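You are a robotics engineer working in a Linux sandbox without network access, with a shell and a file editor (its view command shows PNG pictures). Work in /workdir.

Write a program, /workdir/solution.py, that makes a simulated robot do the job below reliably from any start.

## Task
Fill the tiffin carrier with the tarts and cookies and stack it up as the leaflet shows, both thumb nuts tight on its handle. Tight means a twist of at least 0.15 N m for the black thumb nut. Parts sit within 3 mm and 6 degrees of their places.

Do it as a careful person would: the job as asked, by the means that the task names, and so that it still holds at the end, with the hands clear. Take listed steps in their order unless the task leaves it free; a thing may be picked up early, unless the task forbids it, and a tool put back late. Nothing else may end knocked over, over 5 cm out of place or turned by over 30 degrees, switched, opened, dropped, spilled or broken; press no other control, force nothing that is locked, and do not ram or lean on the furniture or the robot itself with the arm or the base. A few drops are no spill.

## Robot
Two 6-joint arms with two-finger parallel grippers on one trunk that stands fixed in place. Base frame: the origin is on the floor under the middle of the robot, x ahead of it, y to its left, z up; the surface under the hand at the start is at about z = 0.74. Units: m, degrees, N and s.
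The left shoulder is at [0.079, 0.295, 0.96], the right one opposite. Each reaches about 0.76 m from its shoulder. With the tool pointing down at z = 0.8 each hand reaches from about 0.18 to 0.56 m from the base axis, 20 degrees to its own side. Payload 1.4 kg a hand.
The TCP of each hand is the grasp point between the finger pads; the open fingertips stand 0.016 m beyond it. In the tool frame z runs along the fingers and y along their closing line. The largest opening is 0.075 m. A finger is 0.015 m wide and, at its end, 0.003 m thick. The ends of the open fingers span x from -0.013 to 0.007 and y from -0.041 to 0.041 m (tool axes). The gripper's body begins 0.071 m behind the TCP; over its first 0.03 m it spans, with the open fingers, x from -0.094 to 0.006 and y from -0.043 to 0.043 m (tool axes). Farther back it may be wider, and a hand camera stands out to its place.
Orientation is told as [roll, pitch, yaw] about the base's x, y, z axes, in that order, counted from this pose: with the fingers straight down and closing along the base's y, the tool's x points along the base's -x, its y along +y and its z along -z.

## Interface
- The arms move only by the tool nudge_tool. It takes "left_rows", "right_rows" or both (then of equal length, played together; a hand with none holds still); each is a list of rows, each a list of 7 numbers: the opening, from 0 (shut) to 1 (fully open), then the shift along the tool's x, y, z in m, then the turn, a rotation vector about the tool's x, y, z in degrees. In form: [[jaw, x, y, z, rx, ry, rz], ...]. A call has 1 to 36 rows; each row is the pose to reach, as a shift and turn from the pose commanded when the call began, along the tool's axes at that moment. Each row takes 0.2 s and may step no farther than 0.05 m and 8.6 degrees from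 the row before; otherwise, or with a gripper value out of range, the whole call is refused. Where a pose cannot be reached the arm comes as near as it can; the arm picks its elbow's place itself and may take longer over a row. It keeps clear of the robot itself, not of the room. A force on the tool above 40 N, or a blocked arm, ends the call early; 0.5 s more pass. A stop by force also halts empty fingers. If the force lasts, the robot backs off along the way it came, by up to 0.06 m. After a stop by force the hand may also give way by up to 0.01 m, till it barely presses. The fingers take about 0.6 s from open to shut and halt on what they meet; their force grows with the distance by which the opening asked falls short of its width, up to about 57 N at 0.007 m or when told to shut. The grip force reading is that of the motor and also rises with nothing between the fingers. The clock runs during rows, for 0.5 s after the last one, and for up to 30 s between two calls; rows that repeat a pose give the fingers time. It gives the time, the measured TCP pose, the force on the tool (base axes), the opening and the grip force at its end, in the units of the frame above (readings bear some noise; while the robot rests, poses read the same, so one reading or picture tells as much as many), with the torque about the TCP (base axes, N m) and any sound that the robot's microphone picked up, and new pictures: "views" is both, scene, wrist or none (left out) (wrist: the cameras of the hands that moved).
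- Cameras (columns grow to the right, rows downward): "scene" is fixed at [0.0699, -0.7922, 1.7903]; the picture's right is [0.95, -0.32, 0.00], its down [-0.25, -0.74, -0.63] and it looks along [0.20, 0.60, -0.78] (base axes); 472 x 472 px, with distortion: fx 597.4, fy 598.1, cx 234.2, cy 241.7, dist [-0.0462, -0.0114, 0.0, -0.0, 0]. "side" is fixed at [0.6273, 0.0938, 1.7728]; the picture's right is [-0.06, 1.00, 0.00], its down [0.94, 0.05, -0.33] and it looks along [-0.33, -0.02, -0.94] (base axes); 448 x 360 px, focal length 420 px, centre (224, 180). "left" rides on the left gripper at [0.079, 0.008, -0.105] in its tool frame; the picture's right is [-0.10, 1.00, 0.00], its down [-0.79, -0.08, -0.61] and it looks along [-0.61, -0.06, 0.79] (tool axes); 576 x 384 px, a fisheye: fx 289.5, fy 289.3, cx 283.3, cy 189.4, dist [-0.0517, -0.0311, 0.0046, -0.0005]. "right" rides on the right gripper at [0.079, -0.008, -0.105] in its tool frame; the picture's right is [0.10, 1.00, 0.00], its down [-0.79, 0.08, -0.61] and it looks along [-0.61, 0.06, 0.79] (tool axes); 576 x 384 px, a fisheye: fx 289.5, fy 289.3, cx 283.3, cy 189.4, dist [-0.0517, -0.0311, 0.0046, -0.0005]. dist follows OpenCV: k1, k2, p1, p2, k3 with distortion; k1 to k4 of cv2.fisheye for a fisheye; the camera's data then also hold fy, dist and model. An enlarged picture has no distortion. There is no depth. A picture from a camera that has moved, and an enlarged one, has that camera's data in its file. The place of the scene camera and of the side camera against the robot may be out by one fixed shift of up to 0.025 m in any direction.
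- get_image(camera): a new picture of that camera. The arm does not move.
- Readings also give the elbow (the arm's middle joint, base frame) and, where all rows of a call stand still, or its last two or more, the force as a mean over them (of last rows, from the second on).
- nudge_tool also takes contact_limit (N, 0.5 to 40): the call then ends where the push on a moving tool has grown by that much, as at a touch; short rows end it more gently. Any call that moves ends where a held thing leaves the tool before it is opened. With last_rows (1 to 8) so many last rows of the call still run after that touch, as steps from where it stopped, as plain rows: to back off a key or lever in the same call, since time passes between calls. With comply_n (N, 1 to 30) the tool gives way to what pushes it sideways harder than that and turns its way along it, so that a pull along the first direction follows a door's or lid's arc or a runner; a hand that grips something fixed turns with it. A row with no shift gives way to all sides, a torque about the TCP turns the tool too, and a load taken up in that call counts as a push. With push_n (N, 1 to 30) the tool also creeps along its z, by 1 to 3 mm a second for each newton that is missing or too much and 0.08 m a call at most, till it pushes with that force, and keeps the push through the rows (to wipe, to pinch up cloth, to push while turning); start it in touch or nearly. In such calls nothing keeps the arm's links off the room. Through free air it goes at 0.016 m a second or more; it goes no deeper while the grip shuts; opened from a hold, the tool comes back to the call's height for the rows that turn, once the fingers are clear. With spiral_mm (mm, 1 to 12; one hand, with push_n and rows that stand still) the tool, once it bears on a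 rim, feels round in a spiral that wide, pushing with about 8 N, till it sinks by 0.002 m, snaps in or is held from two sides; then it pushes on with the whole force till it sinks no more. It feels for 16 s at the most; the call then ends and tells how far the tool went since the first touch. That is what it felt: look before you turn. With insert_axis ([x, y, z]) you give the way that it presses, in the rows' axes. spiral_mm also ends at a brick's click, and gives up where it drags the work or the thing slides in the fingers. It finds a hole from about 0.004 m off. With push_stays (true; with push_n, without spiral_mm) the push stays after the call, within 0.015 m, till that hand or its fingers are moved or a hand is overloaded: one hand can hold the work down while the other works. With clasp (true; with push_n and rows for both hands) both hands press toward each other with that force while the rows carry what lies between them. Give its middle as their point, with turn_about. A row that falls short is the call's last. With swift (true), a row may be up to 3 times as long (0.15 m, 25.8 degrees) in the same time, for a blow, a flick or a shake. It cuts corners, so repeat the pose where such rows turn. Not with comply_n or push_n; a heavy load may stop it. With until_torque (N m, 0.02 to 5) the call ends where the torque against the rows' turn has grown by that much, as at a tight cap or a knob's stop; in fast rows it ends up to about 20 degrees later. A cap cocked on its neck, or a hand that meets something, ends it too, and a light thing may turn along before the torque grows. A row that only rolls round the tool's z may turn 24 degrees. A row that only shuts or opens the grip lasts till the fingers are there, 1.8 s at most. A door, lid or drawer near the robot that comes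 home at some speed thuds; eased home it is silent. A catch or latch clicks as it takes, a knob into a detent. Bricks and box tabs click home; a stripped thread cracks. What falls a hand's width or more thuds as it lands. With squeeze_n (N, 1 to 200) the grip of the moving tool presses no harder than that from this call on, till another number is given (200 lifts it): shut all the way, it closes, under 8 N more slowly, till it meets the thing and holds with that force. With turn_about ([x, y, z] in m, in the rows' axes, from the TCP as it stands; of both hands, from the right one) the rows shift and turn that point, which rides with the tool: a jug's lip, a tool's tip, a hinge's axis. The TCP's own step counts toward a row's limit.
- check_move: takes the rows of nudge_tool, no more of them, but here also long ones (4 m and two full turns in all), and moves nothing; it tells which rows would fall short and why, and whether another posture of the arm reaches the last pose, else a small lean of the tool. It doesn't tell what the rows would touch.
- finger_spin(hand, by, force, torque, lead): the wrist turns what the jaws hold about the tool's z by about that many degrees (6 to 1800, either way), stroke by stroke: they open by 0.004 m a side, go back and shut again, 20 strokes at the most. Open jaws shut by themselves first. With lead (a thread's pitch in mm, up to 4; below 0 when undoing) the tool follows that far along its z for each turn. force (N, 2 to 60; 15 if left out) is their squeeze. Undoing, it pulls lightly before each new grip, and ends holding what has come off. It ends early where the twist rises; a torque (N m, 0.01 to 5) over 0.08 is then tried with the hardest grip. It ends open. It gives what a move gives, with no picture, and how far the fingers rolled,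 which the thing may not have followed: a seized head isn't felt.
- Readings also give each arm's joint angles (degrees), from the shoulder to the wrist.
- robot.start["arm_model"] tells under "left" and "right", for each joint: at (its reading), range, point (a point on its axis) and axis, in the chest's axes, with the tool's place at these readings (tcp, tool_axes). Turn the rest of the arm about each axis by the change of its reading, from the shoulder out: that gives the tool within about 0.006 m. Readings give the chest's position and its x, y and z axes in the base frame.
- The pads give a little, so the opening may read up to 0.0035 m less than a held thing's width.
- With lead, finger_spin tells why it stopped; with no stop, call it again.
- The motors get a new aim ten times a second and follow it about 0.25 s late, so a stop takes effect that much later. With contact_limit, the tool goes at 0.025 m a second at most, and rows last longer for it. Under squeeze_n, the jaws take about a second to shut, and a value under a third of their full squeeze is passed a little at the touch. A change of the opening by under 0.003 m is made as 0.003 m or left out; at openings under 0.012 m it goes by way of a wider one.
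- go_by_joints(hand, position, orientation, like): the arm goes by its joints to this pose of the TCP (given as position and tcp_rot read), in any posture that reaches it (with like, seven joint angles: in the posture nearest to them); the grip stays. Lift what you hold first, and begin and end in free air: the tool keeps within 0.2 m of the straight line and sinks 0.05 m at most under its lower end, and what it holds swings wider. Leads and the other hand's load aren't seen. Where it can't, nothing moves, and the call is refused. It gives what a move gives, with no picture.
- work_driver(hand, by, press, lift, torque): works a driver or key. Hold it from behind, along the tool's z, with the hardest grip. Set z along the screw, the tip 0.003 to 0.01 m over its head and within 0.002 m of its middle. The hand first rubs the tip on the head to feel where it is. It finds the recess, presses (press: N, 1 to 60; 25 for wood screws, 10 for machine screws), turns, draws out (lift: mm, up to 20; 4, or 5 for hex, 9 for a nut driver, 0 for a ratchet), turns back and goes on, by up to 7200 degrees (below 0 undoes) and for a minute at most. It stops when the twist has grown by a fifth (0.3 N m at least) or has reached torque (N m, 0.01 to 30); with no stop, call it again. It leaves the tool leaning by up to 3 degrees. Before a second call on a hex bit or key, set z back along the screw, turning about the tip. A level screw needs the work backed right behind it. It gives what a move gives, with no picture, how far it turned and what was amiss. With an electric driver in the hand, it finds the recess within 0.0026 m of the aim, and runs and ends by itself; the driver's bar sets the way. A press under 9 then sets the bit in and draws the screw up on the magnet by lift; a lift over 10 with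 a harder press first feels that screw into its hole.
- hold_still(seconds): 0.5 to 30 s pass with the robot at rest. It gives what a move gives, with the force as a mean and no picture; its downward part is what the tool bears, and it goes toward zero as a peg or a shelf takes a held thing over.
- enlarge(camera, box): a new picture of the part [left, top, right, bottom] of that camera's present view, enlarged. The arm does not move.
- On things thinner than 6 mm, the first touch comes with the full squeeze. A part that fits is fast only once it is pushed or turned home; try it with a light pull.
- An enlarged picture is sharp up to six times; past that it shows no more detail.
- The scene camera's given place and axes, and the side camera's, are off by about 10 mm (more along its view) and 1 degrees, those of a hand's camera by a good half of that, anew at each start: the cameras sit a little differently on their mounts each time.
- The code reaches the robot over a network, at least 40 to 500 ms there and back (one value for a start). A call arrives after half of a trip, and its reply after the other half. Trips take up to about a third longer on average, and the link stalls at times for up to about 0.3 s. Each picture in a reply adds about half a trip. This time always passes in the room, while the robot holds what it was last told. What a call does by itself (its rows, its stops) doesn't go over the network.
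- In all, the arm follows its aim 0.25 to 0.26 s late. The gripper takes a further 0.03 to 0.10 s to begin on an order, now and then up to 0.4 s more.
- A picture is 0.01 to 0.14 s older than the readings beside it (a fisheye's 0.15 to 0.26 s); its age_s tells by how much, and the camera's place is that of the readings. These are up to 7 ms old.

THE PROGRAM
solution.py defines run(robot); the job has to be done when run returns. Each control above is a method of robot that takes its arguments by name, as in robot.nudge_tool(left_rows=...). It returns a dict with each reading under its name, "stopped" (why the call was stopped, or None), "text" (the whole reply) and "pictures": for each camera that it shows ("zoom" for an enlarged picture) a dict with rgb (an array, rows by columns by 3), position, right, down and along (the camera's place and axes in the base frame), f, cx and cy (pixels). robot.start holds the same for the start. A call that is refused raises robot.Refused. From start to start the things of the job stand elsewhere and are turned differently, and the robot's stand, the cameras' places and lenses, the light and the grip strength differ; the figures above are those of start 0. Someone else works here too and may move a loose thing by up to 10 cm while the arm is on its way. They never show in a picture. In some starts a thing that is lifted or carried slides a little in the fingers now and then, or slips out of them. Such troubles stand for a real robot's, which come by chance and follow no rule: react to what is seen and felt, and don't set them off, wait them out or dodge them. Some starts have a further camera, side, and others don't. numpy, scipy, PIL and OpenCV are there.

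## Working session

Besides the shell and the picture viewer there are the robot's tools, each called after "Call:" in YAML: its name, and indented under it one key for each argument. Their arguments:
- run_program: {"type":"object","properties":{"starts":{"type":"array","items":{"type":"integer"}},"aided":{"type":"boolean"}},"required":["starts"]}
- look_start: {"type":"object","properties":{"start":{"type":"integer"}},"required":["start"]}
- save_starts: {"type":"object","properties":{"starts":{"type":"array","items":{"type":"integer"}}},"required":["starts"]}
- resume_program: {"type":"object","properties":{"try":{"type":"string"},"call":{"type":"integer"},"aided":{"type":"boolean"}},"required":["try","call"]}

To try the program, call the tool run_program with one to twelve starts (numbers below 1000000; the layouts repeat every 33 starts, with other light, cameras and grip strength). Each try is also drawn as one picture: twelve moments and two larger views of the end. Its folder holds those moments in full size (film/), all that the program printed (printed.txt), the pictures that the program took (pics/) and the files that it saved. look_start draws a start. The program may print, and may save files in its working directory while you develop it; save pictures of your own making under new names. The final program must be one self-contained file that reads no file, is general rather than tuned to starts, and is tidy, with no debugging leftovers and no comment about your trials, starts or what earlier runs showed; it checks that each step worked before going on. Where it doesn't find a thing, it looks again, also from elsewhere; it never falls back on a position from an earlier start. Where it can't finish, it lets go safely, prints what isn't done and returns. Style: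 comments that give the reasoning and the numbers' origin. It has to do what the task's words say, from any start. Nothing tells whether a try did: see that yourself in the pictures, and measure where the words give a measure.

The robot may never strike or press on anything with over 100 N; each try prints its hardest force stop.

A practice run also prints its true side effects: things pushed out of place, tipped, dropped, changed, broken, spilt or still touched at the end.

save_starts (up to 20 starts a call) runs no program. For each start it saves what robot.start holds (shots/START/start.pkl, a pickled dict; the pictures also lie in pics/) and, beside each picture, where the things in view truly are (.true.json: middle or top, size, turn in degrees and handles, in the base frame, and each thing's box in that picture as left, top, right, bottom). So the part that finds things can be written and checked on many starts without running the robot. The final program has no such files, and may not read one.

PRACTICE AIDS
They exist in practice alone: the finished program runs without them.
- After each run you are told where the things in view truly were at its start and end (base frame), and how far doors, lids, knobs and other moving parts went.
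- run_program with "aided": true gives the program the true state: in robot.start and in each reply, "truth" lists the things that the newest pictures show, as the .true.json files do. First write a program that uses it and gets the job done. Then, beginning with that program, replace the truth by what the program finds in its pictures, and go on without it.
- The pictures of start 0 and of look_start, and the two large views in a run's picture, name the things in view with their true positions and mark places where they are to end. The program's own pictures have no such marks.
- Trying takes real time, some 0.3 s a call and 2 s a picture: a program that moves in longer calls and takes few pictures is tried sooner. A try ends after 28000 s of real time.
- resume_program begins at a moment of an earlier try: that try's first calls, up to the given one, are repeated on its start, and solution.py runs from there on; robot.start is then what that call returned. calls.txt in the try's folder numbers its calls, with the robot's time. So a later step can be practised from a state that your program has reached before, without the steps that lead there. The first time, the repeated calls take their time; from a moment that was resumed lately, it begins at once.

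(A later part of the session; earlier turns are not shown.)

Call:
run_program:
  starts: [6,8,9,10,13,15,16,18,19,20,21,23]

```text
start 6: the program ran to its end; ended at 83 s after 30 calls; force stops 0; side effects: none; picture: runs/037_start6/film.png
truly, at the start (base frame, m): tiffin carrier base middle [0.479, 0.098, 0.803], turned -86.0 degrees; green tiffin tier middle [0.344, 0.423, 0.755], turned -92.0 degrees; baked pineapple tart middle [0.379, 0.037, 0.751], turned -56.0 degrees; baked pineapple tart middle [0.523, -0.204, 0.755], turned 149.0 degrees; baked pineapple tart middle [0.62, -0.07, 0.751], turned -173.0 degrees; baked pineapple tart middle [0.412, -0.263, 0.751], turned -86.0 degrees; yellow tiffin tier middle [0.313, 0.231, 0.755], turned 3.0 degrees; chocolate tart middle [0.253, 0.008, 0.751], turned 67.0 degrees; chocolate tart middle [0.612, 0.016, 0.751], turned 110.0 degrees; chocolate tart middle [0.485, -0.026, 0.759], turned -68.0 degrees; chocolate tart middle [0.359, -0.125, 0.759], turned 6.0 degrees; pink tiffin tier middle [0.478, 0.428, 0.755], turned -90.0 degrees; cashew cookie middle [0.603, 0.071, 0.751], turned -20.0 degrees; cashew cookie middle [0.623, -0.19, 0.751], turned 68.0 degrees; cashew cookie middle [0.389, -0.045, 0.759], turned -50.0 degrees; cashew cookie middle [0.547, -0.024, 0.755], turned 162.0 degrees
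truly, at the end (base frame, m): tiffin carrier base middle [0.479, 0.098, 0.803], turned -86.0 degrees; green tiffin tier middle [0.344, 0.423, 0.755], turned -92.0 degrees; baked pineapple tart middle [0.379, 0.037, 0.751], turned -56.0 degrees; baked pineapple tart middle [0.523, -0.204, 0.755], turned 149.0 degrees; baked pineapple tart middle [0.62, -0.07, 0.751], turned -173.0 degrees; baked pineapple tart middle [0.412, -0.263, 0.751], turned -86.0 degrees; yellow tiffin tier middle [0.313, 0.231, 0.755], turned 3.0 degrees; chocolate tart middle [0.253, 0.008, 0.751], turned 67.0 degrees; chocolate tart middle [0.612, 0.016, 0.751], turned 110.0 degrees; chocolate tart middle [0.485, -0.026, 0.759], turned -68.0 degrees; chocolate tart middle [0.359, -0.125, 0.759], turned 6.0 degrees; pink tiffin tier middle [0.478, 0.428, 0.755], turned -90.0 degrees; cashew cookie middle [0.603, 0.071, 0.751], turned -20.0 degrees; cashew cookie middle [0.623, -0.19, 0.751], turned 68.0 degrees; cashew cookie middle [0.389, -0.045, 0.759], turned -50.0 degrees; cashew cookie middle [0.547, -0.024, 0.755], turned 162.0 degrees

start 8: the program ran to its end; ended at 77 s after 30 calls; force stops 0; side effects: none; picture: runs/037_start8/film.png
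truly, at the start (base frame, m): tiffin carrier base middle [0.538, 0.045, 0.803], turned -89.0 degrees; green tiffin tier middle [0.377, 0.369, 0.755], turned 102.0 degrees; baked pineapple tart middle [0.615, -0.118, 0.751], turned 146.0 degrees; baked pineapple tart middle [0.681, -0.017, 0.751], turned 148.0 degrees; baked pineapple tart middle [0.674, -0.195, 0.751], turned 91.0 degrees; baked pineapple tart middle [0.406, -0.308, 0.751], turned -45.0 degrees; yellow tiffin tier middle [0.395, 0.2, 0.755], turned 0.0 degrees; chocolate tart middle [0.368, 0.01, 0.751], turned -14.0 degrees; chocolate tart middle [0.497, -0.167, 0.759], turned 24.0 degrees; chocolate tart middle [0.629, 0.01, 0.751], turned 179.0 degrees; chocolate tart middle [0.368, -0.154, 0.759], turned 140.0 degrees; pink tiffin tier middle [0.593, 0.353, 0.755], turned 2.0 degrees; cashew cookie middle [0.308, -0.022, 0.751], turned 21.0 degrees; cashew cookie middle [0.482, -0.076, 0.759], turned -91.0 degrees; cashew cookie middle [0.335, -0.298, 0.751], turned -54.0 degrees; cashew cookie middle [0.299, -0.142, 0.751], turned -144.0 degrees
truly, at the end (base frame, m): tiffin carrier base middle [0.538, 0.045, 0.803], turned -89.0 degrees; green tiffin tier middle [0.377, 0.369, 0.755], turned 102.0 degrees; baked pineapple tart middle [0.615, -0.118, 0.751], turned 146.0 degrees; baked pineapple tart middle [0.681, -0.017, 0.751], turned 148.0 degrees; baked pineapple tart middle [0.674, -0.195, 0.751], turned 91.0 degrees; baked pineapple tart middle [0.406, -0.308, 0.751], turned -45.0 degrees; yellow tiffin tier middle [0.395, 0.2, 0.755], turned 0.0 degrees; chocolate tart middle [0.368, 0.01, 0.751], turned -14.0 degrees; chocolate tart middle [0.497, -0.167, 0.759], turned 24.0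 degrees; chocolate tart middle [0.629, 0.01, 0.751], turned 179.0 degrees; chocolate tart middle [0.368, -0.154, 0.759], turned 140.0 degrees; pink tiffin tier middle [0.593, 0.353, 0.755], turned 2.0 degrees; cashew cookie middle [0.308, -0.022, 0.751], turned 21.0 degrees; cashew cookie middle [0.482, -0.076, 0.759], turned -91.0 degrees; cashew cookie middle [0.335, -0.298, 0.751], turned -54.0 degrees; cashew cookie middle [0.299, -0.142, 0.751], turned -144.0 degrees

start 9: the program ran to its end; ended at 81 s after 30 calls; force stops 0; side effects: none; picture: runs/037_start9/film.png
truly, at the start (base frame, m): tiffin carrier base middle [0.484, 0.088, 0.803], turned -92.0 degrees; green tiffin tier middle [0.286, 0.452, 0.755], turned -94.0 degrees; baked pineapple tart middle [0.272, 0.103, 0.751], turned 95.0 degrees; baked pineapple tart middle [0.306, -0.098, 0.759], turned 165.0 degrees; baked pineapple tart middle [0.262, -0.021, 0.751], turned 73.0 degrees; baked pineapple tart middle [0.679, -0.085, 0.751], turned -130.0 degrees; yellow tiffin tier middle [0.356, 0.251, 0.755], turned -5.0 degrees; chocolate tart middle [0.444, -0.068, 0.759], turned -83.0 degrees; chocolate tart middle [0.373, -0.145, 0.759], turned 175.0 degrees; chocolate tart middle [0.319, -0.017, 0.759], turned 85.0 degrees; chocolate tart middle [0.263, -0.169, 0.751], turned 26.0 degrees; pink tiffin tier middle [0.489, 0.401, 0.755], turned -180.0 degrees; cashew cookie middle [0.242, -0.098, 0.751], turned -51.0 degrees; cashew cookie middle [0.603, -0.13, 0.751], turned -169.0 degrees; cashew cookie middle [0.323, -0.262, 0.751], turned 37.0 degrees; cashew cookie middle [0.615, -0.063, 0.751], turned 124.0 degrees
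truly, at the end (base frame, m): tiffin carrier base middle [0.484, 0.088, 0.803], turned -92.0 degrees; green tiffin tier middle [0.286, 0.452, 0.755], turned -94.0 degrees; baked pineapple tart middle [0.272, 0.103, 0.751], turned 95.0 degrees; baked pineapple tart middle [0.306, -0.098, 0.759], turned 165.0 degrees; baked pineapple tart middle [0.262, -0.021, 0.751], turned 73.0 degrees; baked pineapple tart middle [0.679, -0.085, 0.751], turned -130.0 degrees; yellow tiffin tier middle [0.356, 0.251, 0.755], turned -5.0 degrees; chocolate tart middle [0.444, -0.068, 0.759], turned -83.0 degrees; chocolate tart middle [0.319, -0.017, 0.759], turned 85.0 degrees; chocolate tart middle [0.263, -0.169, 0.751], turned 26.0 degrees; pink tiffin tier middle [0.489, 0.401, 0.755], turned -180.0 degrees; cashew cookie middle [0.242, -0.098, 0.751], turned -51.0 degrees; cashew cookie middle [0.603, -0.13, 0.751], turned -169.0 degrees; cashew cookie middle [0.323, -0.262, 0.751], turned 37.0 degrees; cashew cookie middle [0.615, -0.063, 0.751], turned 124.0 degrees; blue tiffin lid middle [0.539, 0.259, 0.754], turned 11.0 degrees

start 10: the program ran to its end; ended at 88 s after 30 calls; force stops 0; side effects: none; picture: runs/037_start10/film.png
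truly, at the start (base frame, m): tiffin carrier base middle [0.519, -0.015, 0.803], turned -103.0 degrees; green tiffin tier middle [0.361, 0.31, 0.755], turned -96.0 degrees; baked pineapple tart middle [0.558, -0.187, 0.759], turned -118.0 degrees; baked pineapple tart middle [0.587, -0.294, 0.759], turned -65.0 degrees; baked pineapple tart middle [0.63, -0.063, 0.751], turned -143.0 degrees; baked pineapple tart middle [0.679, 0.03, 0.751], turned -154.0 degrees; yellow tiffin tier middle [0.385, 0.149, 0.755], turned 1.0 degrees; chocolate tart middle [0.48, -0.351, 0.751], turned -6.0 degrees; chocolate tart middle [0.312, -0.079, 0.751], turned -162.0 degrees; chocolate tart middle [0.431, -0.145, 0.759], turned -172.0 degrees; chocolate tart middle [0.425, -0.338, 0.751], turned 159.0 degrees; pink tiffin tier middle [0.619, 0.324, 0.755], turned -59.0 degrees; cashew cookie middle [0.355, -0.403, 0.751], turned 160.0 degrees; cashew cookie middle [0.683, -0.148, 0.751], turned 74.0 degrees; cashew cookie middle [0.307, -0.131, 0.751], turned 98.0 degrees; cashew cookie middle [0.667, -0.211, 0.751], turned -153.0 degrees
truly, at the end (base frame, m): tiffin carrier base middle [0.519, -0.015, 0.803], turned -103.0 degrees; green tiffin tier middle [0.361, 0.31, 0.755], turned -96.0 degrees; baked pineapple tart middle [0.558, -0.187, 0.759], turned -118.0 degrees; baked pineapple tart middle [0.587, -0.294, 0.759], turned -65.0 degrees; baked pineapple tart middle [0.63, -0.063, 0.751], turned -143.0 degrees; baked pineapple tart middle [0.679, 0.03, 0.751], turned -154.0 degrees; yellow tiffin tier middle [0.385, 0.149, 0.755], turned 1.0 degrees; chocolate tart middle [0.48, -0.351, 0.751], turned -6.0 degrees; chocolate tart middle [0.312, -0.079, 0.751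], turned -162.0 degrees; chocolate tart middle [0.431, -0.145, 0.759], turned -172.0 degrees; chocolate tart middle [0.425, -0.338, 0.751], turned 159.0 degrees; pink tiffin tier middle [0.619, 0.324, 0.755], turned -59.0 degrees; cashew cookie middle [0.355, -0.403, 0.751], turned 160.0 degrees; cashew cookie middle [0.683, -0.148, 0.751], turned 74.0 degrees; cashew cookie middle [0.307, -0.131, 0.751], turned 98.0 degrees; cashew cookie middle [0.667, -0.211, 0.751], turned -153.0 degrees

start 13: the program ran to its end; ended at 81 s after 30 calls; force stops 0; side effects: none; picture: runs/037_start13/film.png
truly, at the start (base frame, m): tiffin carrier base middle [0.505, 0.099, 0.803], turned -78.0 degrees; green tiffin tier middle [0.325, 0.398, 0.755], turned -94.0 degrees; baked pineapple tart middle [0.343, -0.261, 0.751], turned -52.0 degrees; baked pineapple tart middle [0.324, -0.048, 0.759], turned 45.0 degrees; baked pineapple tart middle [0.484, -0.107, 0.759], turned 141.0 degrees; baked pineapple tart middle [0.377, 0.043, 0.751], turned -74.0 degrees; yellow tiffin tier middle [0.337, 0.236, 0.755], turned -3.0 degrees; chocolate tart middle [0.593, -0.069, 0.751], turned 65.0 degrees; chocolate tart middle [0.334, -0.165, 0.759], turned 99.0 degrees; chocolate tart middle [0.617, -0.003, 0.751], turned -48.0 degrees; chocolate tart middle [0.614, 0.094, 0.751], turned -170.0 degrees; pink tiffin tier middle [0.509, 0.425, 0.755], turned -6.0 degrees; cashew cookie middle [0.251, -0.081, 0.751], turned 133.0 degrees; cashew cookie middle [0.458, -0.043, 0.759], turned -81.0 degrees; cashew cookie middle [0.267, -0.206, 0.751], turned -83.0 degrees; cashew cookie middle [0.601, -0.126, 0.751], turned 2.0 degrees
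truly, at the end (base frame, m): tiffin carrier base middle [0.505, 0.099, 0.803], turned -78.0 degrees; green tiffin tier middle [0.325, 0.398, 0.755], turned -94.0 degrees; baked pineapple tart middle [0.343, -0.261, 0.751], turned -52.0 degrees; baked pineapple tart middle [0.324, -0.048, 0.759], turned 45.0 degrees; baked pineapple tart middle [0.484, -0.107, 0.759], turned 141.0 degrees; baked pineapple tart middle [0.377, 0.043, 0.751], turned -74.0 degrees; yellow tiffin tier middle [0.337, 0.236, 0.755], turned -3.0 degrees; chocolate tart middle [0.593, -0.069, 0.751], turned 65.0 degrees; chocolate tart middle [0.334, -0.165, 0.759], turned 99.0 degrees; chocolate tart middle [0.617, -0.003, 0.751], turned -48.0 degrees; chocolate tart middle [0.614, 0.094, 0.751], turned -170.0 degrees; pink tiffin tier middle [0.509, 0.425, 0.755], turned -6.0 degrees; cashew cookie middle [0.251, -0.081, 0.751], turned 133.0 degrees; cashew cookie middle [0.458, -0.043, 0.759], turned -81.0 degrees; cashew cookie middle [0.267, -0.206, 0.751], turned -83.0 degrees; cashew cookie middle [0.601, -0.126, 0.751], turned 2.0 degrees

start 15: the program ran to its end; ended at 77 s after 30 calls; force stops 0; side effects: none; picture: runs/037_start15/film.png
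truly, at the start (base frame, m): tiffin carrier base middle [0.503, 0.059, 0.803], turned -92.0 degrees; green tiffin tier middle [0.321, 0.389, 0.755], turned -112.0 degrees; baked pineapple tart middle [0.608, -0.004, 0.751], turned 67.0 degrees; baked pineapple tart middle [0.346, -0.333, 0.751], turned 142.0 degrees; baked pineapple tart middle [0.52, -0.222, 0.759], turned -43.0 degrees; baked pineapple tart middle [0.633, -0.16, 0.751], turned -148.0 degrees; yellow tiffin tier middle [0.346, 0.209, 0.755], turned 1.0 degrees; chocolate tart middle [0.627, -0.246, 0.751], turned 128.0 degrees; chocolate tart middle [0.263, -0.176, 0.751], turned -159.0 degrees; chocolate tart middle [0.622, -0.084, 0.751], turned 137.0 degrees; chocolate tart middle [0.259, 0.018, 0.751], turned -96.0 degrees; pink tiffin tier middle [0.498, 0.354, 0.755], turned 2.0 degrees; cashew cookie middle [0.31, 0.016, 0.751], turned 21.0 degrees; cashew cookie middle [0.438, -0.219, 0.759], turned 9.0 degrees; cashew cookie middle [0.385, -0.122, 0.759], turned 118.0 degrees; cashew cookie middle [0.564, -0.094, 0.751], turned -171.0 degrees
truly, at the end (base frame, m): tiffin carrier base middle [0.503, 0.059, 0.803], turned -92.0 degrees; green tiffin tier middle [0.321, 0.389, 0.755], turned -112.0 degrees; baked pineapple tart middle [0.608, -0.004, 0.751], turned 67.0 degrees; baked pineapple tart middle [0.346, -0.333, 0.751], turned 142.0 degrees; baked pineapple tart middle [0.52, -0.222, 0.759], turned -43.0 degrees; baked pineapple tart middle [0.633, -0.16, 0.751], turned -148.0 degrees; yellow tiffin tier middle [0.346, 0.209, 0.755], turned 1.0 degrees; chocolate tart middle [0.627, -0.246, 0.751], turned 128.0 degrees; chocolate tart middle [0.263, -0.176, 0.751], turned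 -159.0 degrees; chocolate tart middle [0.622, -0.084, 0.751], turned 137.0 degrees; chocolate tart middle [0.259, 0.018, 0.751], turned -96.0 degrees; pink tiffin tier middle [0.498, 0.354, 0.755], turned 2.0 degrees; cashew cookie middle [0.31, 0.016, 0.751], turned 21.0 degrees; cashew cookie middle [0.438, -0.219, 0.759], turned 9.0 degrees; cashew cookie middle [0.564, -0.094, 0.751], turned -171.0 degrees; blue tiffin lid middle [0.532, 0.216, 0.754], turned -2.0 degrees

start 16: the program ran to its end; ended at 84 s after 30 calls; force stops 0; side effects: none; picture: runs/037_start16/film.png
truly, at the start (base frame, m): tiffin carrier base middle [0.456, 0.142, 0.803], turned 21.0 degrees; green tiffin tier middle [0.318, 0.468, 0.755], turned -82.0 degrees; baked pineapple tart middle [0.273, -0.045, 0.759], turned -50.0 degrees; baked pineapple tart middle [0.22, -0.111, 0.751], turned 121.0 degrees; baked pineapple tart middle [0.477, -0.064, 0.759], turned -80.0 degrees; baked pineapple tart middle [0.219, 0.167, 0.751], turned -28.0 degrees; yellow tiffin tier middle [0.271, 0.303, 0.755], turned -4.0 degrees; chocolate tart middle [0.256, 0.094, 0.751], turned -105.0 degrees; chocolate tart middle [0.23, -0.194, 0.751], turned -63.0 degrees; chocolate tart middle [0.406, -0.048, 0.759], turned -91.0 degrees; chocolate tart middle [0.363, -0.132, 0.759], turned 99.0 degrees; pink tiffin tier middle [0.496, 0.483, 0.755], turned -52.0 degrees; cashew cookie middle [0.46, -0.009, 0.759], turned 101.0 degrees; cashew cookie middle [0.346, -0.195, 0.751], turned 118.0 degrees; cashew cookie middle [0.21, 0.032, 0.751], turned 89.0 degrees; cashew cookie middle [0.342, 0.007, 0.759], turned 167.0 degrees
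truly, at the end (base frame, m): tiffin carrier base middle [0.456, 0.142, 0.803], turned 21.0 degrees; green tiffin tier middle [0.318, 0.468, 0.755], turned -82.0 degrees; baked pineapple tart middle [0.273, -0.045, 0.759], turned -50.0 degrees; baked pineapple tart middle [0.22, -0.111, 0.751], turned 121.0 degrees; baked pineapple tart middle [0.477, -0.064, 0.759], turned -80.0 degrees; baked pineapple tart middle [0.219, 0.167, 0.751], turned -28.0 degrees; yellow tiffin tier middle [0.271, 0.303, 0.755], turned -4.0 degrees; chocolate tart middle [0.256, 0.094, 0.751], turned -105.0 degrees; chocolate tart middle [0.23, -0.194, 0.751], turned -63.0 degrees; chocolate tart middle [0.406, -0.048, 0.759], turned -91.0 degrees; chocolate tart middle [0.363, -0.132, 0.759], turned 99.0 degrees; pink tiffin tier middle [0.496, 0.483, 0.755], turned -52.0 degrees; cashew cookie middle [0.46, -0.009, 0.759], turned 101.0 degrees; cashew cookie middle [0.346, -0.195, 0.751], turned 118.0 degrees; cashew cookie middle [0.21, 0.032, 0.751], turned 89.0 degrees; cashew cookie middle [0.342, 0.007, 0.759], turned 167.0 degrees

start 18: the program did not end by itself; ended at 76 s after 30 calls; force stops 0; side effects: none; picture: runs/037_start18/film.png
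truly, at the start (base frame, m): tiffin carrier base middle [0.463, -0.007, 0.803], turned -94.0 degrees; green tiffin tier middle [0.341, 0.305, 0.755], turned 102.0 degrees; baked pineapple tart middle [0.59, -0.017, 0.751], turned 34.0 degrees; baked pineapple tart middle [0.41, -0.125, 0.759], turned 107.0 degrees; baked pineapple tart middle [0.311, -0.354, 0.751], turned 33.0 degrees; baked pineapple tart middle [0.62, -0.19, 0.751], turned 110.0 degrees; yellow tiffin tier middle [0.345, 0.15, 0.755], turned 0.0 degrees; chocolate tart middle [0.282, -0.105, 0.751], turned -41.0 degrees; chocolate tart middle [0.372, -0.35, 0.751], turned -112.0 degrees; chocolate tart middle [0.378, -0.197, 0.759], turned -81.0 degrees; chocolate tart middle [0.513, -0.271, 0.759], turned 154.0 degrees; pink tiffin tier middle [0.511, 0.308, 0.755], turned 7.0 degrees; cashew cookie middle [0.257, -0.189, 0.751], turned -120.0 degrees; cashew cookie middle [0.244, -0.362, 0.751], turned -19.0 degrees; cashew cookie middle [0.553, -0.133, 0.751], turned -108.0 degrees; cashew cookie middle [0.457, -0.219, 0.759], turned -33.0 degrees
truly, at the end (base frame, m): tiffin carrier base middle [0.463, -0.007, 0.803], turned -94.0 degrees; green tiffin tier middle [0.341, 0.305, 0.755], turned 102.0 degrees; baked pineapple tart middle [0.59, -0.017, 0.751], turned 34.0 degrees; baked pineapple tart middle [0.41, -0.125, 0.759], turned 107.0 degrees; baked pineapple tart middle [0.311, -0.354, 0.751], turned 33.0 degrees; baked pineapple tart middle [0.62, -0.19, 0.751], turned 110.0 degrees; yellow tiffin tier middle [0.345, 0.15, 0.755], turned 0.0 degrees; chocolate tart middle [0.282, -0.105, 0.751], turned -41.0 degrees; chocolate tart middle [0.372, -0.35, 0.751], turned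 -112.0 degrees; chocolate tart middle [0.378, -0.197, 0.759], turned -81.0 degrees; chocolate tart middle [0.513, -0.271, 0.759], turned 154.0 degrees; pink tiffin tier middle [0.511, 0.308, 0.755], turned 7.0 degrees; cashew cookie middle [0.257, -0.189, 0.751], turned -120.0 degrees; cashew cookie middle [0.244, -0.362, 0.751], turned -19.0 degrees; cashew cookie middle [0.553, -0.133, 0.751], turned -108.0 degrees; cashew cookie middle [0.457, -0.219, 0.759], turned -33.0 degrees

start 19: the program ran to its end; ended at 77 s after 30 calls; force stops 0; side effects: none; picture: runs/037_start19/film.png
truly, at the start (base frame, m): tiffin carrier base middle [0.461, -0.036, 0.803], turned -91.0 degrees; green tiffin tier middle [0.264, 0.268, 0.755], turned -2.0 degrees; baked pineapple tart middle [0.203, -0.3, 0.751], turned 80.0 degrees; baked pineapple tart middle [0.327, -0.293, 0.759], turned 115.0 degrees; baked pineapple tart middle [0.466, -0.155, 0.756], turned -43.0 degrees; baked pineapple tart middle [0.323, -0.225, 0.759], turned 85.0 degrees; yellow tiffin tier middle [0.296, 0.094, 0.755], turned -1.0 degrees; chocolate tart middle [0.206, -0.223, 0.751], turned 13.0 degrees; chocolate tart middle [0.407, -0.198, 0.759], turned 151.0 degrees; chocolate tart middle [0.356, -0.41, 0.751], turned -57.0 degrees; chocolate tart middle [0.44, -0.329, 0.759], turned 93.0 degrees; pink tiffin tier middle [0.575, 0.286, 0.755], turned 39.0 degrees; cashew cookie middle [0.564, -0.019, 0.751], turned 138.0 degrees; cashew cookie middle [0.553, -0.314, 0.751], turned 59.0 degrees; cashew cookie middle [0.232, -0.408, 0.751], turned -87.0 degrees; cashew cookie middle [0.268, -0.124, 0.751], turned -7.0 degrees
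truly, at the end (base frame, m): tiffin carrier base middle [0.461, -0.036, 0.803], turned -91.0 degrees; green tiffin tier middle [0.264, 0.268, 0.755], turned -2.0 degrees; baked pineapple tart middle [0.203, -0.3, 0.751], turned 80.0 degrees; baked pineapple tart middle [0.327, -0.293, 0.759], turned 115.0 degrees; baked pineapple tart middle [0.466, -0.155, 0.756], turned -43.0 degrees; baked pineapple tart middle [0.323, -0.225, 0.759], turned 85.0 degrees; yellow tiffin tier middle [0.296, 0.094, 0.755], turned -1.0 degrees; chocolate tart middle [0.206, -0.223, 0.751], turned 13.0 degrees; chocolate tart middle [0.407, -0.198, 0.759], turned 151.0 degrees; chocolate tart middle [0.356, -0.41, 0.751], turned -57.0 degrees; chocolate tart middle [0.44, -0.329, 0.759], turned 93.0 degrees; pink tiffin tier middle [0.575, 0.286, 0.755], turned 39.0 degrees; cashew cookie middle [0.564, -0.019, 0.751], turned 138.0 degrees; cashew cookie middle [0.553, -0.314, 0.751], turned 59.0 degrees; cashew cookie middle [0.232, -0.408, 0.751], turned -87.0 degrees; cashew cookie middle [0.268, -0.124, 0.751], turned -7.0 degrees

start 20: the program ran to its end; ended at 89 s after 30 calls; force stops 0; side effects: none; picture: runs/037_start20/film.png
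truly, at the start (base frame, m): tiffin carrier base middle [0.433, 0.091, 0.803], turned -92.0 degrees; green tiffin tier middle [0.274, 0.428, 0.755], turned 52.0 degrees; baked pineapple tart middle [0.477, -0.07, 0.759], turned 75.0 degrees; baked pineapple tart middle [0.588, -0.162, 0.751], turned 52.0 degrees; baked pineapple tart middle [0.257, -0.002, 0.754], turned -5.0 degrees; baked pineapple tart middle [0.543, -0.032, 0.751], turned 126.0 degrees; yellow tiffin tier middle [0.288, 0.252, 0.755], turned -9.0 degrees; chocolate tart middle [0.471, -0.137, 0.759], turned 70.0 degrees; chocolate tart middle [0.322, -0.019, 0.759], turned 48.0 degrees; chocolate tart middle [0.59, 0.082, 0.751], turned -117.0 degrees; chocolate tart middle [0.336, -0.158, 0.759], turned -172.0 degrees; pink tiffin tier middle [0.497, 0.407, 0.755], turned -3.0 degrees; cashew cookie middle [0.203, -0.04, 0.751], turned -90.0 degrees; cashew cookie middle [0.326, -0.246, 0.751], turned 58.0 degrees; cashew cookie middle [0.411, -0.032, 0.759], turned 67.0 degrees; cashew cookie middle [0.328, -0.094, 0.759], turned 91.0 degrees
truly, at the end (base frame, m): tiffin carrier base middle [0.433, 0.091, 0.803], turned -92.0 degrees; green tiffin tier middle [0.274, 0.428, 0.755], turned 52.0 degrees; baked pineapple tart middle [0.477, -0.07, 0.759], turned 75.0 degrees; baked pineapple tart middle [0.588, -0.162, 0.751], turned 52.0 degrees; baked pineapple tart middle [0.257, -0.002, 0.754], turned -5.0 degrees; baked pineapple tart middle [0.543, -0.032, 0.751], turned 126.0 degrees; yellow tiffin tier middle [0.288, 0.252, 0.755], turned -9.0 degrees; chocolate tart middle [0.471, -0.137, 0.759], turned 70.0 degrees; chocolate tart middle [0.322, -0.019, 0.759], turned 48.0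 degrees; chocolate tart middle [0.59, 0.082, 0.751], turned -117.0 degrees; chocolate tart middle [0.336, -0.158, 0.759], turned -172.0 degrees; pink tiffin tier middle [0.497, 0.407, 0.755], turned -3.0 degrees; cashew cookie middle [0.203, -0.04, 0.751], turned -90.0 degrees; cashew cookie middle [0.326, -0.246, 0.751], turned 58.0 degrees; cashew cookie middle [0.411, -0.032, 0.759], turned 67.0 degrees; cashew cookie middle [0.328, -0.094, 0.759], turned 91.0 degrees

start 21: the program ran to its end; ended at 83 s after 30 calls; force stops 0; side effects: none; picture: runs/037_start21/film.png
truly, at the start (base frame, m): tiffin carrier base middle [0.526, 0.066, 0.803], turned -91.0 degrees; green tiffin tier middle [0.316, 0.345, 0.755], turned -3.0 degrees; baked pineapple tart middle [0.334, -0.333, 0.751], turned -158.0 degrees; baked pineapple tart middle [0.593, -0.11, 0.751], turned 174.0 degrees; baked pineapple tart middle [0.624, 0.071, 0.751], turned -115.0 degrees; baked pineapple tart middle [0.455, 0.204, 0.751], turned -137.0 degrees; yellow tiffin tier middle [0.302, 0.207, 0.755], turned -2.0 degrees; chocolate tart middle [0.265, -0.303, 0.751], turned 15.0 degrees; chocolate tart middle [0.269, -0.068, 0.751], turned 98.0 degrees; chocolate tart middle [0.447, -0.244, 0.759], turned -31.0 degrees; chocolate tart middle [0.521, -0.206, 0.759], turned 137.0 degrees; pink tiffin tier middle [0.528, 0.363, 0.755], turned -2.0 degrees; cashew cookie middle [0.239, 0.081, 0.751], turned 106.0 degrees; cashew cookie middle [0.314, 0.005, 0.751], turned 1.0 degrees; cashew cookie middle [0.318, 0.089, 0.751], turned -134.0 degrees; cashew cookie middle [0.259, -0.161, 0.751], turned -105.0 degrees
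truly, at the end (base frame, m): tiffin carrier base middle [0.526, 0.066, 0.803], turned -91.0 degrees; green tiffin tier middle [0.316, 0.345, 0.755], turned -3.0 degrees; baked pineapple tart middle [0.334, -0.333, 0.751], turned -158.0 degrees; baked pineapple tart middle [0.593, -0.11, 0.751], turned 174.0 degrees; baked pineapple tart middle [0.624, 0.071, 0.751], turned -115.0 degrees; baked pineapple tart middle [0.455, 0.204, 0.751], turned -137.0 degrees; yellow tiffin tier middle [0.302, 0.207, 0.755], turned -2.0 degrees; chocolate tart middle [0.265, -0.303, 0.751], turned 15.0 degrees; chocolate tart middle [0.269, -0.068, 0.751], turned 98.0 degrees; chocolate tart middle [0.447, -0.244, 0.759], turned -31.0 degrees; chocolate tart middle [0.521, -0.206, 0.759], turned 137.0 degrees; pink tiffin tier middle [0.528, 0.363, 0.755], turned -2.0 degrees; cashew cookie middle [0.239, 0.081, 0.751], turned 106.0 degrees; cashew cookie middle [0.314, 0.005, 0.751], turned 1.0 degrees; cashew cookie middle [0.318, 0.089, 0.751], turned -134.0 degrees; cashew cookie middle [0.259, -0.161, 0.751], turned -105.0 degrees

start 23: the program ran to its end; ended at 82 s after 30 calls; force stops 0; side effects: none; picture: runs/037_start23/film.png
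truly, at the start (base frame, m): tiffin carrier base middle [0.622, 0.138, 0.803], turned -75.0 degrees; green tiffin tier middle [0.395, 0.539, 0.755], turned -50.0 degrees; baked pineapple tart middle [0.628, -0.012, 0.751], turned -102.0 degrees; baked pineapple tart middle [0.535, -0.142, 0.759], turned 168.0 degrees; baked pineapple tart middle [0.674, -0.164, 0.751], turned 68.0 degrees; baked pineapple tart middle [0.319, 0.009, 0.751], turned -4.0 degrees; yellow tiffin tier middle [0.41, 0.33, 0.755], turned 101.0 degrees; chocolate tart middle [0.424, -0.065, 0.759], turned -151.0 degrees; chocolate tart middle [0.394, 0.191, 0.751], turned 150.0 degrees; chocolate tart middle [0.543, 0.007, 0.759], turned -90.0 degrees; chocolate tart middle [0.668, -0.095, 0.751], turned -130.0 degrees; pink tiffin tier middle [0.615, 0.456, 0.755], turned -11.0 degrees; cashew cookie middle [0.431, -0.13, 0.759], turned 154.0 degrees; cashew cookie middle [0.476, -0.04, 0.759], turned -176.0 degrees; cashew cookie middle [0.375, -0.223, 0.751], turned 48.0 degrees; cashew cookie middle [0.432, -0.191, 0.751], turned 100.0 degrees
truly, at the end (base frame, m): tiffin carrier base middle [0.622, 0.138, 0.803], turned -75.0 degrees; green tiffin tier middle [0.395, 0.539, 0.755], turned -50.0 degrees; baked pineapple tart middle [0.628, -0.012, 0.751], turned -102.0 degrees; baked pineapple tart middle [0.535, -0.142, 0.759], turned 168.0 degrees; baked pineapple tart middle [0.674, -0.164, 0.751], turned 68.0 degrees; baked pineapple tart middle [0.319, 0.009, 0.751], turned -4.0 degrees; yellow tiffin tier middle [0.41, 0.33, 0.755], turned 101.0 degrees; chocolate tart middle [0.424, -0.065, 0.759], turned -151.0 degrees; chocolate tart middle [0.394, 0.191, 0.751],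 turned 150.0 degrees; chocolate tart middle [0.543, 0.007, 0.759], turned -90.0 degrees; chocolate tart middle [0.668, -0.095, 0.751], turned -130.0 degrees; pink tiffin tier middle [0.615, 0.456, 0.755], turned -11.0 degrees; cashew cookie middle [0.431, -0.13, 0.759], turned 154.0 degrees; cashew cookie middle [0.476, -0.04, 0.759], turned -176.0 degrees; cashew cookie middle [0.432, -0.191, 0.751], turned 100.0 degrees; blue tiffin lid middle [0.576, 0.305, 0.754], turned -2.0 degrees
```

Call:
run_program:
  starts: [24,25,27,28,29,30,31,32]

```text
start 24: the program ran to its end; ended at 85 s after 30 calls; force stops 0; side effects: none; picture: runs/038_start24/film.png
truly, at the start (base frame, m): tiffin carrier base middle [0.468, 0.001, 0.803], turned -92.0 degrees; green tiffin tier middle [0.336, 0.327, 0.755], turned -54.0 degrees; baked pineapple tart middle [0.339, -0.212, 0.759], turned 89.0 degrees; baked pineapple tart middle [0.564, -0.146, 0.751], turned 16.0 degrees; baked pineapple tart middle [0.569, 0.016, 0.751], turned 49.0 degrees; baked pineapple tart middle [0.502, -0.231, 0.759], turned 12.0 degrees; yellow tiffin tier middle [0.352, 0.152, 0.755], turned 2.0 degrees; chocolate tart middle [0.389, -0.193, 0.759], turned -141.0 degrees; chocolate tart middle [0.388, -0.275, 0.759], turned -41.0 degrees; chocolate tart middle [0.403, -0.123, 0.759], turned 84.0 degrees; chocolate tart middle [0.289, -0.133, 0.754], turned 129.0 degrees; pink tiffin tier middle [0.588, 0.35, 0.755], turned -172.0 degrees; cashew cookie middle [0.33, -0.334, 0.751], turned -160.0 degrees; cashew cookie middle [0.621, -0.168, 0.751], turned -29.0 degrees; cashew cookie middle [0.278, -0.197, 0.751], turned 117.0 degrees; cashew cookie middle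 [0.631, -0.246, 0.751], turned -119.0 degrees
truly, at the end (base frame, m): tiffin carrier base middle [0.468, 0.001, 0.803], turned -92.0 degrees; green tiffin tier middle [0.336, 0.327, 0.755], turned -54.0 degrees; baked pineapple tart middle [0.339, -0.212, 0.759], turned 89.0 degrees; baked pineapple tart middle [0.564, -0.146, 0.751], turned 16.0 degrees; baked pineapple tart middle [0.569, 0.016, 0.751], turned 49.0 degrees; baked pineapple tart middle [0.502, -0.231, 0.759], turned 12.0 degrees; yellow tiffin tier middle [0.352, 0.152, 0.755], turned 2.0 degrees; chocolate tart middle [0.389, -0.193, 0.759], turned -141.0 degrees; chocolate tart middle [0.388, -0.275, 0.759], turned -41.0 degrees; chocolate tart middle [0.403, -0.123, 0.759], turned 84.0 degrees; chocolate tart middle [0.289, -0.133, 0.754], turned 129.0 degrees; pink tiffin tier middle [0.588, 0.35, 0.755], turned -172.0 degrees; cashew cookie middle [0.33, -0.334, 0.751], turned -160.0 degrees; cashew cookie middle [0.621, -0.168, 0.751], turned -29.0 degrees; cashew cookie middle [0.278, -0.197, 0.751], turned 117.0 degrees; cashew cookie middle [0.631, -0.246, 0.751], turned -119.0 degrees

start 25: the program ran to its end; ended at 78 s after 30 calls; force stops 0; side effects: none; picture: runs/038_start25/film.png
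truly, at the start (base frame, m): tiffin carrier base middle [0.438, 0.004, 0.803], turned -98.0 degrees; green tiffin tier middle [0.269, 0.302, 0.755], turned 7.0 degrees; baked pineapple tart middle [0.554, 0.033, 0.751], turned -145.0 degrees; baked pineapple tart middle [0.227, -0.011, 0.751], turned 167.0 degrees; baked pineapple tart middle [0.287, -0.383, 0.751], turned 28.0 degrees; baked pineapple tart middle [0.468, -0.177, 0.759], turned 158.0 degrees; yellow tiffin tier middle [0.269, 0.156, 0.755], turned 8.0 degrees; chocolate tart middle [0.53, -0.138, 0.751], turned 61.0 degrees; chocolate tart middle [0.253, -0.18, 0.759], turned 139.0 degrees; chocolate tart middle [0.537, -0.061, 0.751], turned 92.0 degrees; chocolate tart middle [0.368, -0.358, 0.751], turned -124.0 degrees; pink tiffin tier middle [0.632, 0.299, 0.755], turned 95.0 degrees; cashew cookie middle [0.532, -0.19, 0.751], turned 89.0 degrees; cashew cookie middle [0.344, -0.278, 0.759], turned 23.0 degrees; cashew cookie middle [0.516, -0.248, 0.751], turned -69.0 degrees; cashew cookie middle [0.211, -0.272, 0.751], turned 13.0 degrees
truly, at the end (base frame, m): tiffin carrier base middle [0.438, 0.004, 0.803], turned -98.0 degrees; green tiffin tier middle [0.269, 0.302, 0.755], turned 7.0 degrees; baked pineapple tart middle [0.554, 0.033, 0.751], turned -145.0 degrees; baked pineapple tart middle [0.227, -0.011, 0.751], turned 167.0 degrees; baked pineapple tart middle [0.287, -0.383, 0.751], turned 28.0 degrees; baked pineapple tart middle [0.468, -0.177, 0.759], turned 158.0 degrees; yellow tiffin tier middle [0.269, 0.156, 0.755], turned 8.0 degrees; chocolate tart middle [0.53, -0.138, 0.751], turned 61.0 degrees; chocolate tart middle [0.253, -0.18, 0.759], turned 139.0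 degrees; chocolate tart middle [0.537, -0.061, 0.751], turned 92.0 degrees; chocolate tart middle [0.368, -0.358, 0.751], turned -124.0 degrees; pink tiffin tier middle [0.632, 0.299, 0.755], turned 95.0 degrees; cashew cookie middle [0.532, -0.19, 0.751], turned 89.0 degrees; cashew cookie middle [0.344, -0.278, 0.759], turned 23.0 degrees; cashew cookie middle [0.516, -0.248, 0.751], turned -69.0 degrees; cashew cookie middle [0.211, -0.272, 0.751], turned 13.0 degrees

start 27: the program ran to its end; ended at 84 s after 30 calls; force stops 0; side effects: none; picture: runs/038_start27/film.png
truly, at the start (base frame, m): tiffin carrier base middle [0.531, 0.14, 0.803], turned -95.0 degrees; green tiffin tier middle [0.392, 0.451, 0.755], turned -4.0 degrees; baked pineapple tart middle [0.36, -0.06, 0.759], turned 87.0 degrees; baked pineapple tart middle [0.504, 0.008, 0.759], turned 130.0 degrees; baked pineapple tart middle [0.332, 0.101, 0.751], turned 119.0 degrees; baked pineapple tart middle [0.457, -0.057, 0.759], turned 144.0 degrees; yellow tiffin tier middle [0.367, 0.299, 0.755], turned 3.0 degrees; chocolate tart middle [0.316, 0.026, 0.751], turned 42.0 degrees; chocolate tart middle [0.308, -0.166, 0.751], turned 87.0 degrees; chocolate tart middle [0.644, 0.215, 0.751], turned 108.0 degrees; chocolate tart middle [0.695, 0.149, 0.751], turned -119.0 degrees; pink tiffin tier middle [0.648, 0.518, 0.755], turned 180.0 degrees; cashew cookie middle [0.442, -0.222, 0.751], turned -69.0 degrees; cashew cookie middle [0.632, 0.009, 0.751], turned -81.0 degrees; cashew cookie middle [0.705, 0.014, 0.751], turned 17.0 degrees; cashew cookie middle [0.322, -0.228, 0.751], turned -124.0 degrees
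truly, at the end (base frame, m): tiffin carrier base middle [0.531, 0.14, 0.803], turned -95.0 degrees; green tiffin tier middle [0.392, 0.451, 0.755], turned -4.0 degrees; baked pineapple tart middle [0.36, -0.06, 0.759], turned 87.0 degrees; baked pineapple tart middle [0.504, 0.008, 0.759], turned 130.0 degrees; baked pineapple tart middle [0.332, 0.101, 0.751], turned 119.0 degrees; baked pineapple tart middle [0.457, -0.057, 0.759], turned 144.0 degrees; yellow tiffin tier middle [0.367, 0.299, 0.755], turned 3.0 degrees; chocolate tart middle [0.316, 0.026, 0.751], turned 42.0 degrees; chocolate tart middle [0.308, -0.166, 0.751], turned 87.0 degrees; chocolate tart middle [0.644, 0.215, 0.751], turned 108.0 degrees; chocolate tart middle [0.695, 0.149, 0.751], turned -119.0 degrees; pink tiffin tier middle [0.648, 0.518, 0.755], turned 180.0 degrees; cashew cookie middle [0.442, -0.222, 0.751], turned -69.0 degrees; cashew cookie middle [0.632, 0.009, 0.751], turned -81.0 degrees; cashew cookie middle [0.705, 0.014, 0.751], turned 17.0 degrees; cashew cookie middle [0.322, -0.228, 0.751], turned -124.0 degrees

start 28: the program ran to its end; ended at 77 s after 30 calls; force stops 0; side effects: none; picture: runs/038_start28/film.png
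truly, at the start (base frame, m): tiffin carrier base middle [0.461, 0.043, 0.803], turned -97.0 degrees; green tiffin tier middle [0.253, 0.35, 0.755], turned 87.0 degrees; baked pineapple tart middle [0.289, -0.328, 0.751], turned 155.0 degrees; baked pineapple tart middle [0.57, -0.081, 0.751], turned 135.0 degrees; baked pineapple tart middle [0.398, -0.213, 0.759], turned 21.0 degrees; baked pineapple tart middle [0.569, 0.059, 0.751], turned 105.0 degrees; yellow tiffin tier middle [0.293, 0.174, 0.755], turned -6.0 degrees; chocolate tart middle [0.304, -0.17, 0.759], turned -81.0 degrees; chocolate tart middle [0.292, -0.09, 0.759], turned -3.0 degrees; chocolate tart middle [0.353, -0.289, 0.751], turned -84.0 degrees; chocolate tart middle [0.214, 0.037, 0.751], turned -128.0 degrees; pink tiffin tier middle [0.451, 0.376, 0.755], turned 146.0 degrees; cashew cookie middle [0.22, -0.243, 0.751], turned 90.0 degrees; cashew cookie middle [0.497, -0.199, 0.755], turned -178.0 degrees; cashew cookie middle [0.211, -0.066, 0.751], turned 116.0 degrees; cashew cookie middle [0.549, -0.162, 0.751], turned -13.0 degrees
truly, at the end (base frame, m): tiffin carrier base middle [0.461, 0.043, 0.803], turned -97.0 degrees; green tiffin tier middle [0.253, 0.35, 0.755], turned 87.0 degrees; baked pineapple tart middle [0.289, -0.328, 0.751], turned 155.0 degrees; baked pineapple tart middle [0.57, -0.081, 0.751], turned 135.0 degrees; baked pineapple tart middle [0.398, -0.213, 0.759], turned 21.0 degrees; baked pineapple tart middle [0.569, 0.059, 0.751], turned 105.0 degrees; yellow tiffin tier middle [0.293, 0.174, 0.755], turned -6.0 degrees; chocolate tart middle [0.304, -0.17, 0.759], turned -81.0 degrees; chocolate tart middle [0.292, -0.09, 0.759], turned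 -3.0 degrees; chocolate tart middle [0.353, -0.289, 0.751], turned -84.0 degrees; chocolate tart middle [0.214, 0.037, 0.751], turned -128.0 degrees; pink tiffin tier middle [0.451, 0.376, 0.755], turned 146.0 degrees; cashew cookie middle [0.22, -0.243, 0.751], turned 90.0 degrees; cashew cookie middle [0.497, -0.199, 0.755], turned -178.0 degrees; cashew cookie middle [0.211, -0.066, 0.751], turned 116.0 degrees; cashew cookie middle [0.549, -0.162, 0.751], turned -13.0 degrees

start 29: the program ran to its end; ended at 78 s after 30 calls; force stops 0; side effects: none; picture: runs/038_start29/film.png
truly, at the start (base frame, m): tiffin carrier base middle [0.443, 0.006, 0.803], turned 9.0 degrees; green tiffin tier middle [0.26, 0.335, 0.755], turned -131.0 degrees; baked pineapple tart middle [0.278, -0.048, 0.751], turned -53.0 degrees; baked pineapple tart middle [0.589, -0.173, 0.751], turned -79.0 degrees; baked pineapple tart middle [0.303, -0.409, 0.751], turned 168.0 degrees; baked pineapple tart middle [0.194, -0.092, 0.751], turned -151.0 degrees; yellow tiffin tier middle [0.28, 0.169, 0.755], turned 0.0 degrees; chocolate tart middle [0.409, -0.194, 0.759], turned 90.0 degrees; chocolate tart middle [0.35, -0.118, 0.759], turned 81.0 degrees; chocolate tart middle [0.213, -0.177, 0.751], turned 151.0 degrees; chocolate tart middle [0.472, -0.13, 0.759], turned -161.0 degrees; pink tiffin tier middle [0.445, 0.299, 0.755], turned -1.0 degrees; cashew cookie middle [0.358, -0.256, 0.759], turned -107.0 degrees; cashew cookie middle [0.538, -0.23, 0.751], turned 48.0 degrees; cashew cookie middle [0.451, -0.256, 0.759], turned 3.0 degrees; cashew cookie middle [0.359, -0.361, 0.751], turned 119.0 degrees
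truly, at the end (base frame, m): tiffin carrier base middle [0.443, 0.006, 0.803], turned 9.0 degrees; green tiffin tier middle [0.26, 0.335, 0.755], turned -131.0 degrees; baked pineapple tart middle [0.278, -0.048, 0.751], turned -53.0 degrees; baked pineapple tart middle [0.589, -0.173, 0.751], turned -79.0 degrees; baked pineapple tart middle [0.303, -0.409, 0.751], turned 168.0 degrees; baked pineapple tart middle [0.194, -0.092, 0.751], turned -151.0 degrees; yellow tiffin tier middle [0.28, 0.169, 0.755], turned 0.0 degrees; chocolate tart middle [0.409, -0.194, 0.759], turned 90.0 degrees; chocolate tart middle [0.35, -0.118, 0.759], turned 81.0 degrees; chocolate tart middle [0.213, -0.177, 0.751], turned 151.0 degrees; chocolate tart middle [0.472, -0.13, 0.759], turned -161.0 degrees; pink tiffin tier middle [0.445, 0.299, 0.755], turned -1.0 degrees; cashew cookie middle [0.358, -0.256, 0.759], turned -107.0 degrees; cashew cookie middle [0.538, -0.23, 0.751], turned 48.0 degrees; cashew cookie middle [0.451, -0.256, 0.759], turned 3.0 degrees; cashew cookie middle [0.359, -0.361, 0.751], turned 119.0 degrees

start 30: the program ran to its end; ended at 76 s after 30 calls; force stops 0; side effects: none; picture: runs/038_start30/film.png
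truly, at the start (base frame, m): tiffin carrier base middle [0.449, 0.083, 0.803], turned -86.0 degrees; green tiffin tier middle [0.287, 0.426, 0.755], turned 136.0 degrees; baked pineapple tart middle [0.219, -0.004, 0.751], turned -32.0 degrees; baked pineapple tart middle [0.383, -0.044, 0.759], turned 97.0 degrees; baked pineapple tart middle [0.645, -0.073, 0.751], turned -142.0 degrees; baked pineapple tart middle [0.322, -0.312, 0.751], turned -140.0 degrees; yellow tiffin tier middle [0.285, 0.251, 0.755], turned 7.0 degrees; chocolate tart middle [0.314, -0.161, 0.759], turned 124.0 degrees; chocolate tart middle [0.409, -0.097, 0.759], turned 76.0 degrees; chocolate tart middle [0.574, 0.108, 0.751], turned 5.0 degrees; chocolate tart middle [0.277, 0.058, 0.751], turned -37.0 degrees; pink tiffin tier middle [0.513, 0.429, 0.755], turned -75.0 degrees; cashew cookie middle [0.329, -0.046, 0.759], turned -170.0 degrees; cashew cookie middle [0.263, -0.244, 0.751], turned 3.0 degrees; cashew cookie middle [0.545, -0.012, 0.751], turned 123.0 degrees; cashew cookie middle [0.586, -0.21, 0.751], turned -92.0 degrees
truly, at the end (base frame, m): tiffin carrier base middle [0.449, 0.083, 0.803], turned -86.0 degrees; green tiffin tier middle [0.287, 0.426, 0.755], turned 136.0 degrees; baked pineapple tart middle [0.219, -0.004, 0.751], turned -32.0 degrees; baked pineapple tart middle [0.383, -0.044, 0.759], turned 97.0 degrees; baked pineapple tart middle [0.645, -0.073, 0.751], turned -142.0 degrees; baked pineapple tart middle [0.322, -0.312, 0.751], turned -140.0 degrees; yellow tiffin tier middle [0.285, 0.251, 0.755], turned 7.0 degrees; chocolate tart middle [0.409, -0.097, 0.759], turned 76.0 degrees; chocolate tart middle [0.574, 0.108, 0.751],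 turned 5.0 degrees; chocolate tart middle [0.277, 0.058, 0.751], turned -37.0 degrees; pink tiffin tier middle [0.513, 0.429, 0.755], turned -75.0 degrees; cashew cookie middle [0.329, -0.046, 0.759], turned -170.0 degrees; cashew cookie middle [0.263, -0.244, 0.751], turned 3.0 degrees; cashew cookie middle [0.545, -0.012, 0.751], turned 123.0 degrees; cashew cookie middle [0.586, -0.21, 0.751], turned -92.0 degrees; blue tiffin lid middle [0.47, 0.239, 0.754], turned 2.0 degrees

start 31: the program ran to its end; ended at 83 s after 30 calls; force stops 0; side effects: none; picture: runs/038_start31/film.png
truly, at the start (base frame, m): tiffin carrier base middle [0.5, -0.016, 0.803], turned -8.0 degrees; green tiffin tier middle [0.292, 0.375, 0.755], turned 164.0 degrees; baked pineapple tart middle [0.205, -0.133, 0.751], turned -10.0 degrees; baked pineapple tart middle [0.217, -0.285, 0.751], turned -115.0 degrees; baked pineapple tart middle [0.269, -0.047, 0.751], turned 59.0 degrees; baked pineapple tart middle [0.425, -0.283, 0.759], turned -12.0 degrees; yellow tiffin tier middle [0.3, 0.155, 0.755], turned -3.0 degrees; chocolate tart middle [0.206, -0.007, 0.751], turned -19.0 degrees; chocolate tart middle [0.408, -0.195, 0.759], turned -121.0 degrees; chocolate tart middle [0.36, -0.352, 0.751], turned 102.0 degrees; chocolate tart middle [0.295, -0.353, 0.751], turned -162.0 degrees; pink tiffin tier middle [0.49, 0.303, 0.755], turned 178.0 degrees; cashew cookie middle [0.458, -0.174, 0.759], turned -81.0 degrees; cashew cookie middle [0.523, -0.121, 0.751], turned -159.0 degrees; cashew cookie middle [0.328, -0.208, 0.759], turned -21.0 degrees; cashew cookie middle [0.538, -0.272, 0.751], turned 154.0 degrees
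truly, at the end (base frame, m): tiffin carrier base middle [0.5, -0.016, 0.803], turned -8.0 degrees; green tiffin tier middle [0.292, 0.375, 0.755], turned 164.0 degrees; baked pineapple tart middle [0.205, -0.133, 0.751], turned -10.0 degrees; baked pineapple tart middle [0.217, -0.285, 0.751], turned -115.0 degrees; baked pineapple tart middle [0.269, -0.047, 0.751], turned 59.0 degrees; baked pineapple tart middle [0.425, -0.283, 0.759], turned -12.0 degrees; yellow tiffin tier middle [0.3, 0.155, 0.755], turned -3.0 degrees; chocolate tart middle [0.206, -0.007, 0.751], turned -19.0 degrees; chocolate tart middle [0.408, -0.195, 0.759], turned -121.0 degrees; chocolate tart middle [0.36, -0.352, 0.751], turned 102.0 degrees; chocolate tart middle [0.295, -0.353, 0.751], turned -162.0 degrees; pink tiffin tier middle [0.49, 0.303, 0.755], turned 178.0 degrees; cashew cookie middle [0.458, -0.174, 0.759], turned -81.0 degrees; cashew cookie middle [0.523, -0.121, 0.751], turned -159.0 degrees; cashew cookie middle [0.328, -0.208, 0.759], turned -21.0 degrees; cashew cookie middle [0.538, -0.272, 0.751], turned 154.0 degrees

start 32: the program ran to its end; ended at 78 s after 30 calls; force stops 0; side effects: none; picture: runs/038_start32/film.png
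truly, at the start (base frame, m): tiffin carrier base middle [0.462, -0.057, 0.803], turned -8.0 degrees; green tiffin tier middle [0.283, 0.338, 0.755], turned -180.0 degrees; baked pineapple tart middle [0.242, 0.011, 0.751], turned 106.0 degrees; baked pineapple tart middle [0.363, -0.316, 0.759], turned -4.0 degrees; baked pineapple tart middle [0.57, -0.158, 0.751], turned -101.0 degrees; baked pineapple tart middle [0.269, -0.097, 0.751], turned -142.0 degrees; yellow tiffin tier middle [0.287, 0.164, 0.755], turned -138.0 degrees; chocolate tart middle [0.508, -0.223, 0.751], turned 134.0 degrees; chocolate tart middle [0.217, -0.34, 0.751], turned -10.0 degrees; chocolate tart middle [0.185, -0.059, 0.751], turned -159.0 degrees; chocolate tart middle [0.328, -0.245, 0.759], turned -29.0 degrees; pink tiffin tier middle [0.552, 0.281, 0.755], turned -19.0 degrees; cashew cookie middle [0.439, -0.325, 0.759], turned -104.0 degrees; cashew cookie middle [0.194, -0.18, 0.751], turned 39.0 degrees; cashew cookie middle [0.274, -0.39, 0.751], turned 122.0 degrees; cashew cookie middle [0.516, -0.295, 0.751], turned 40.0 degrees
truly, at the end (base frame, m): tiffin carrier base middle [0.462, -0.057, 0.803], turned -8.0 degrees; green tiffin tier middle [0.283, 0.338, 0.755], turned -180.0 degrees; baked pineapple tart middle [0.242, 0.011, 0.751], turned 106.0 degrees; baked pineapple tart middle [0.363, -0.316, 0.759], turned -4.0 degrees; baked pineapple tart middle [0.57, -0.158, 0.751], turned -101.0 degrees; baked pineapple tart middle [0.269, -0.097, 0.751], turned -142.0 degrees; yellow tiffin tier middle [0.287, 0.164, 0.755], turned -138.0 degrees; chocolate tart middle [0.508, -0.223, 0.751], turned 134.0 degrees; chocolate tart middle [0.217, -0.34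, 0.751], turned -10.0 degrees; chocolate tart middle [0.185, -0.059, 0.751], turned -159.0 degrees; chocolate tart middle [0.328, -0.245, 0.759], turned -29.0 degrees; pink tiffin tier middle [0.552, 0.281, 0.755], turned -19.0 degrees; cashew cookie middle [0.439, -0.325, 0.759], turned -104.0 degrees; cashew cookie middle [0.194, -0.18, 0.751], turned 39.0 degrees; cashew cookie middle [0.274, -0.39, 0.751], turned 122.0 degrees; cashew cookie middle [0.516, -0.295, 0.751], turned 40.0 degrees
```

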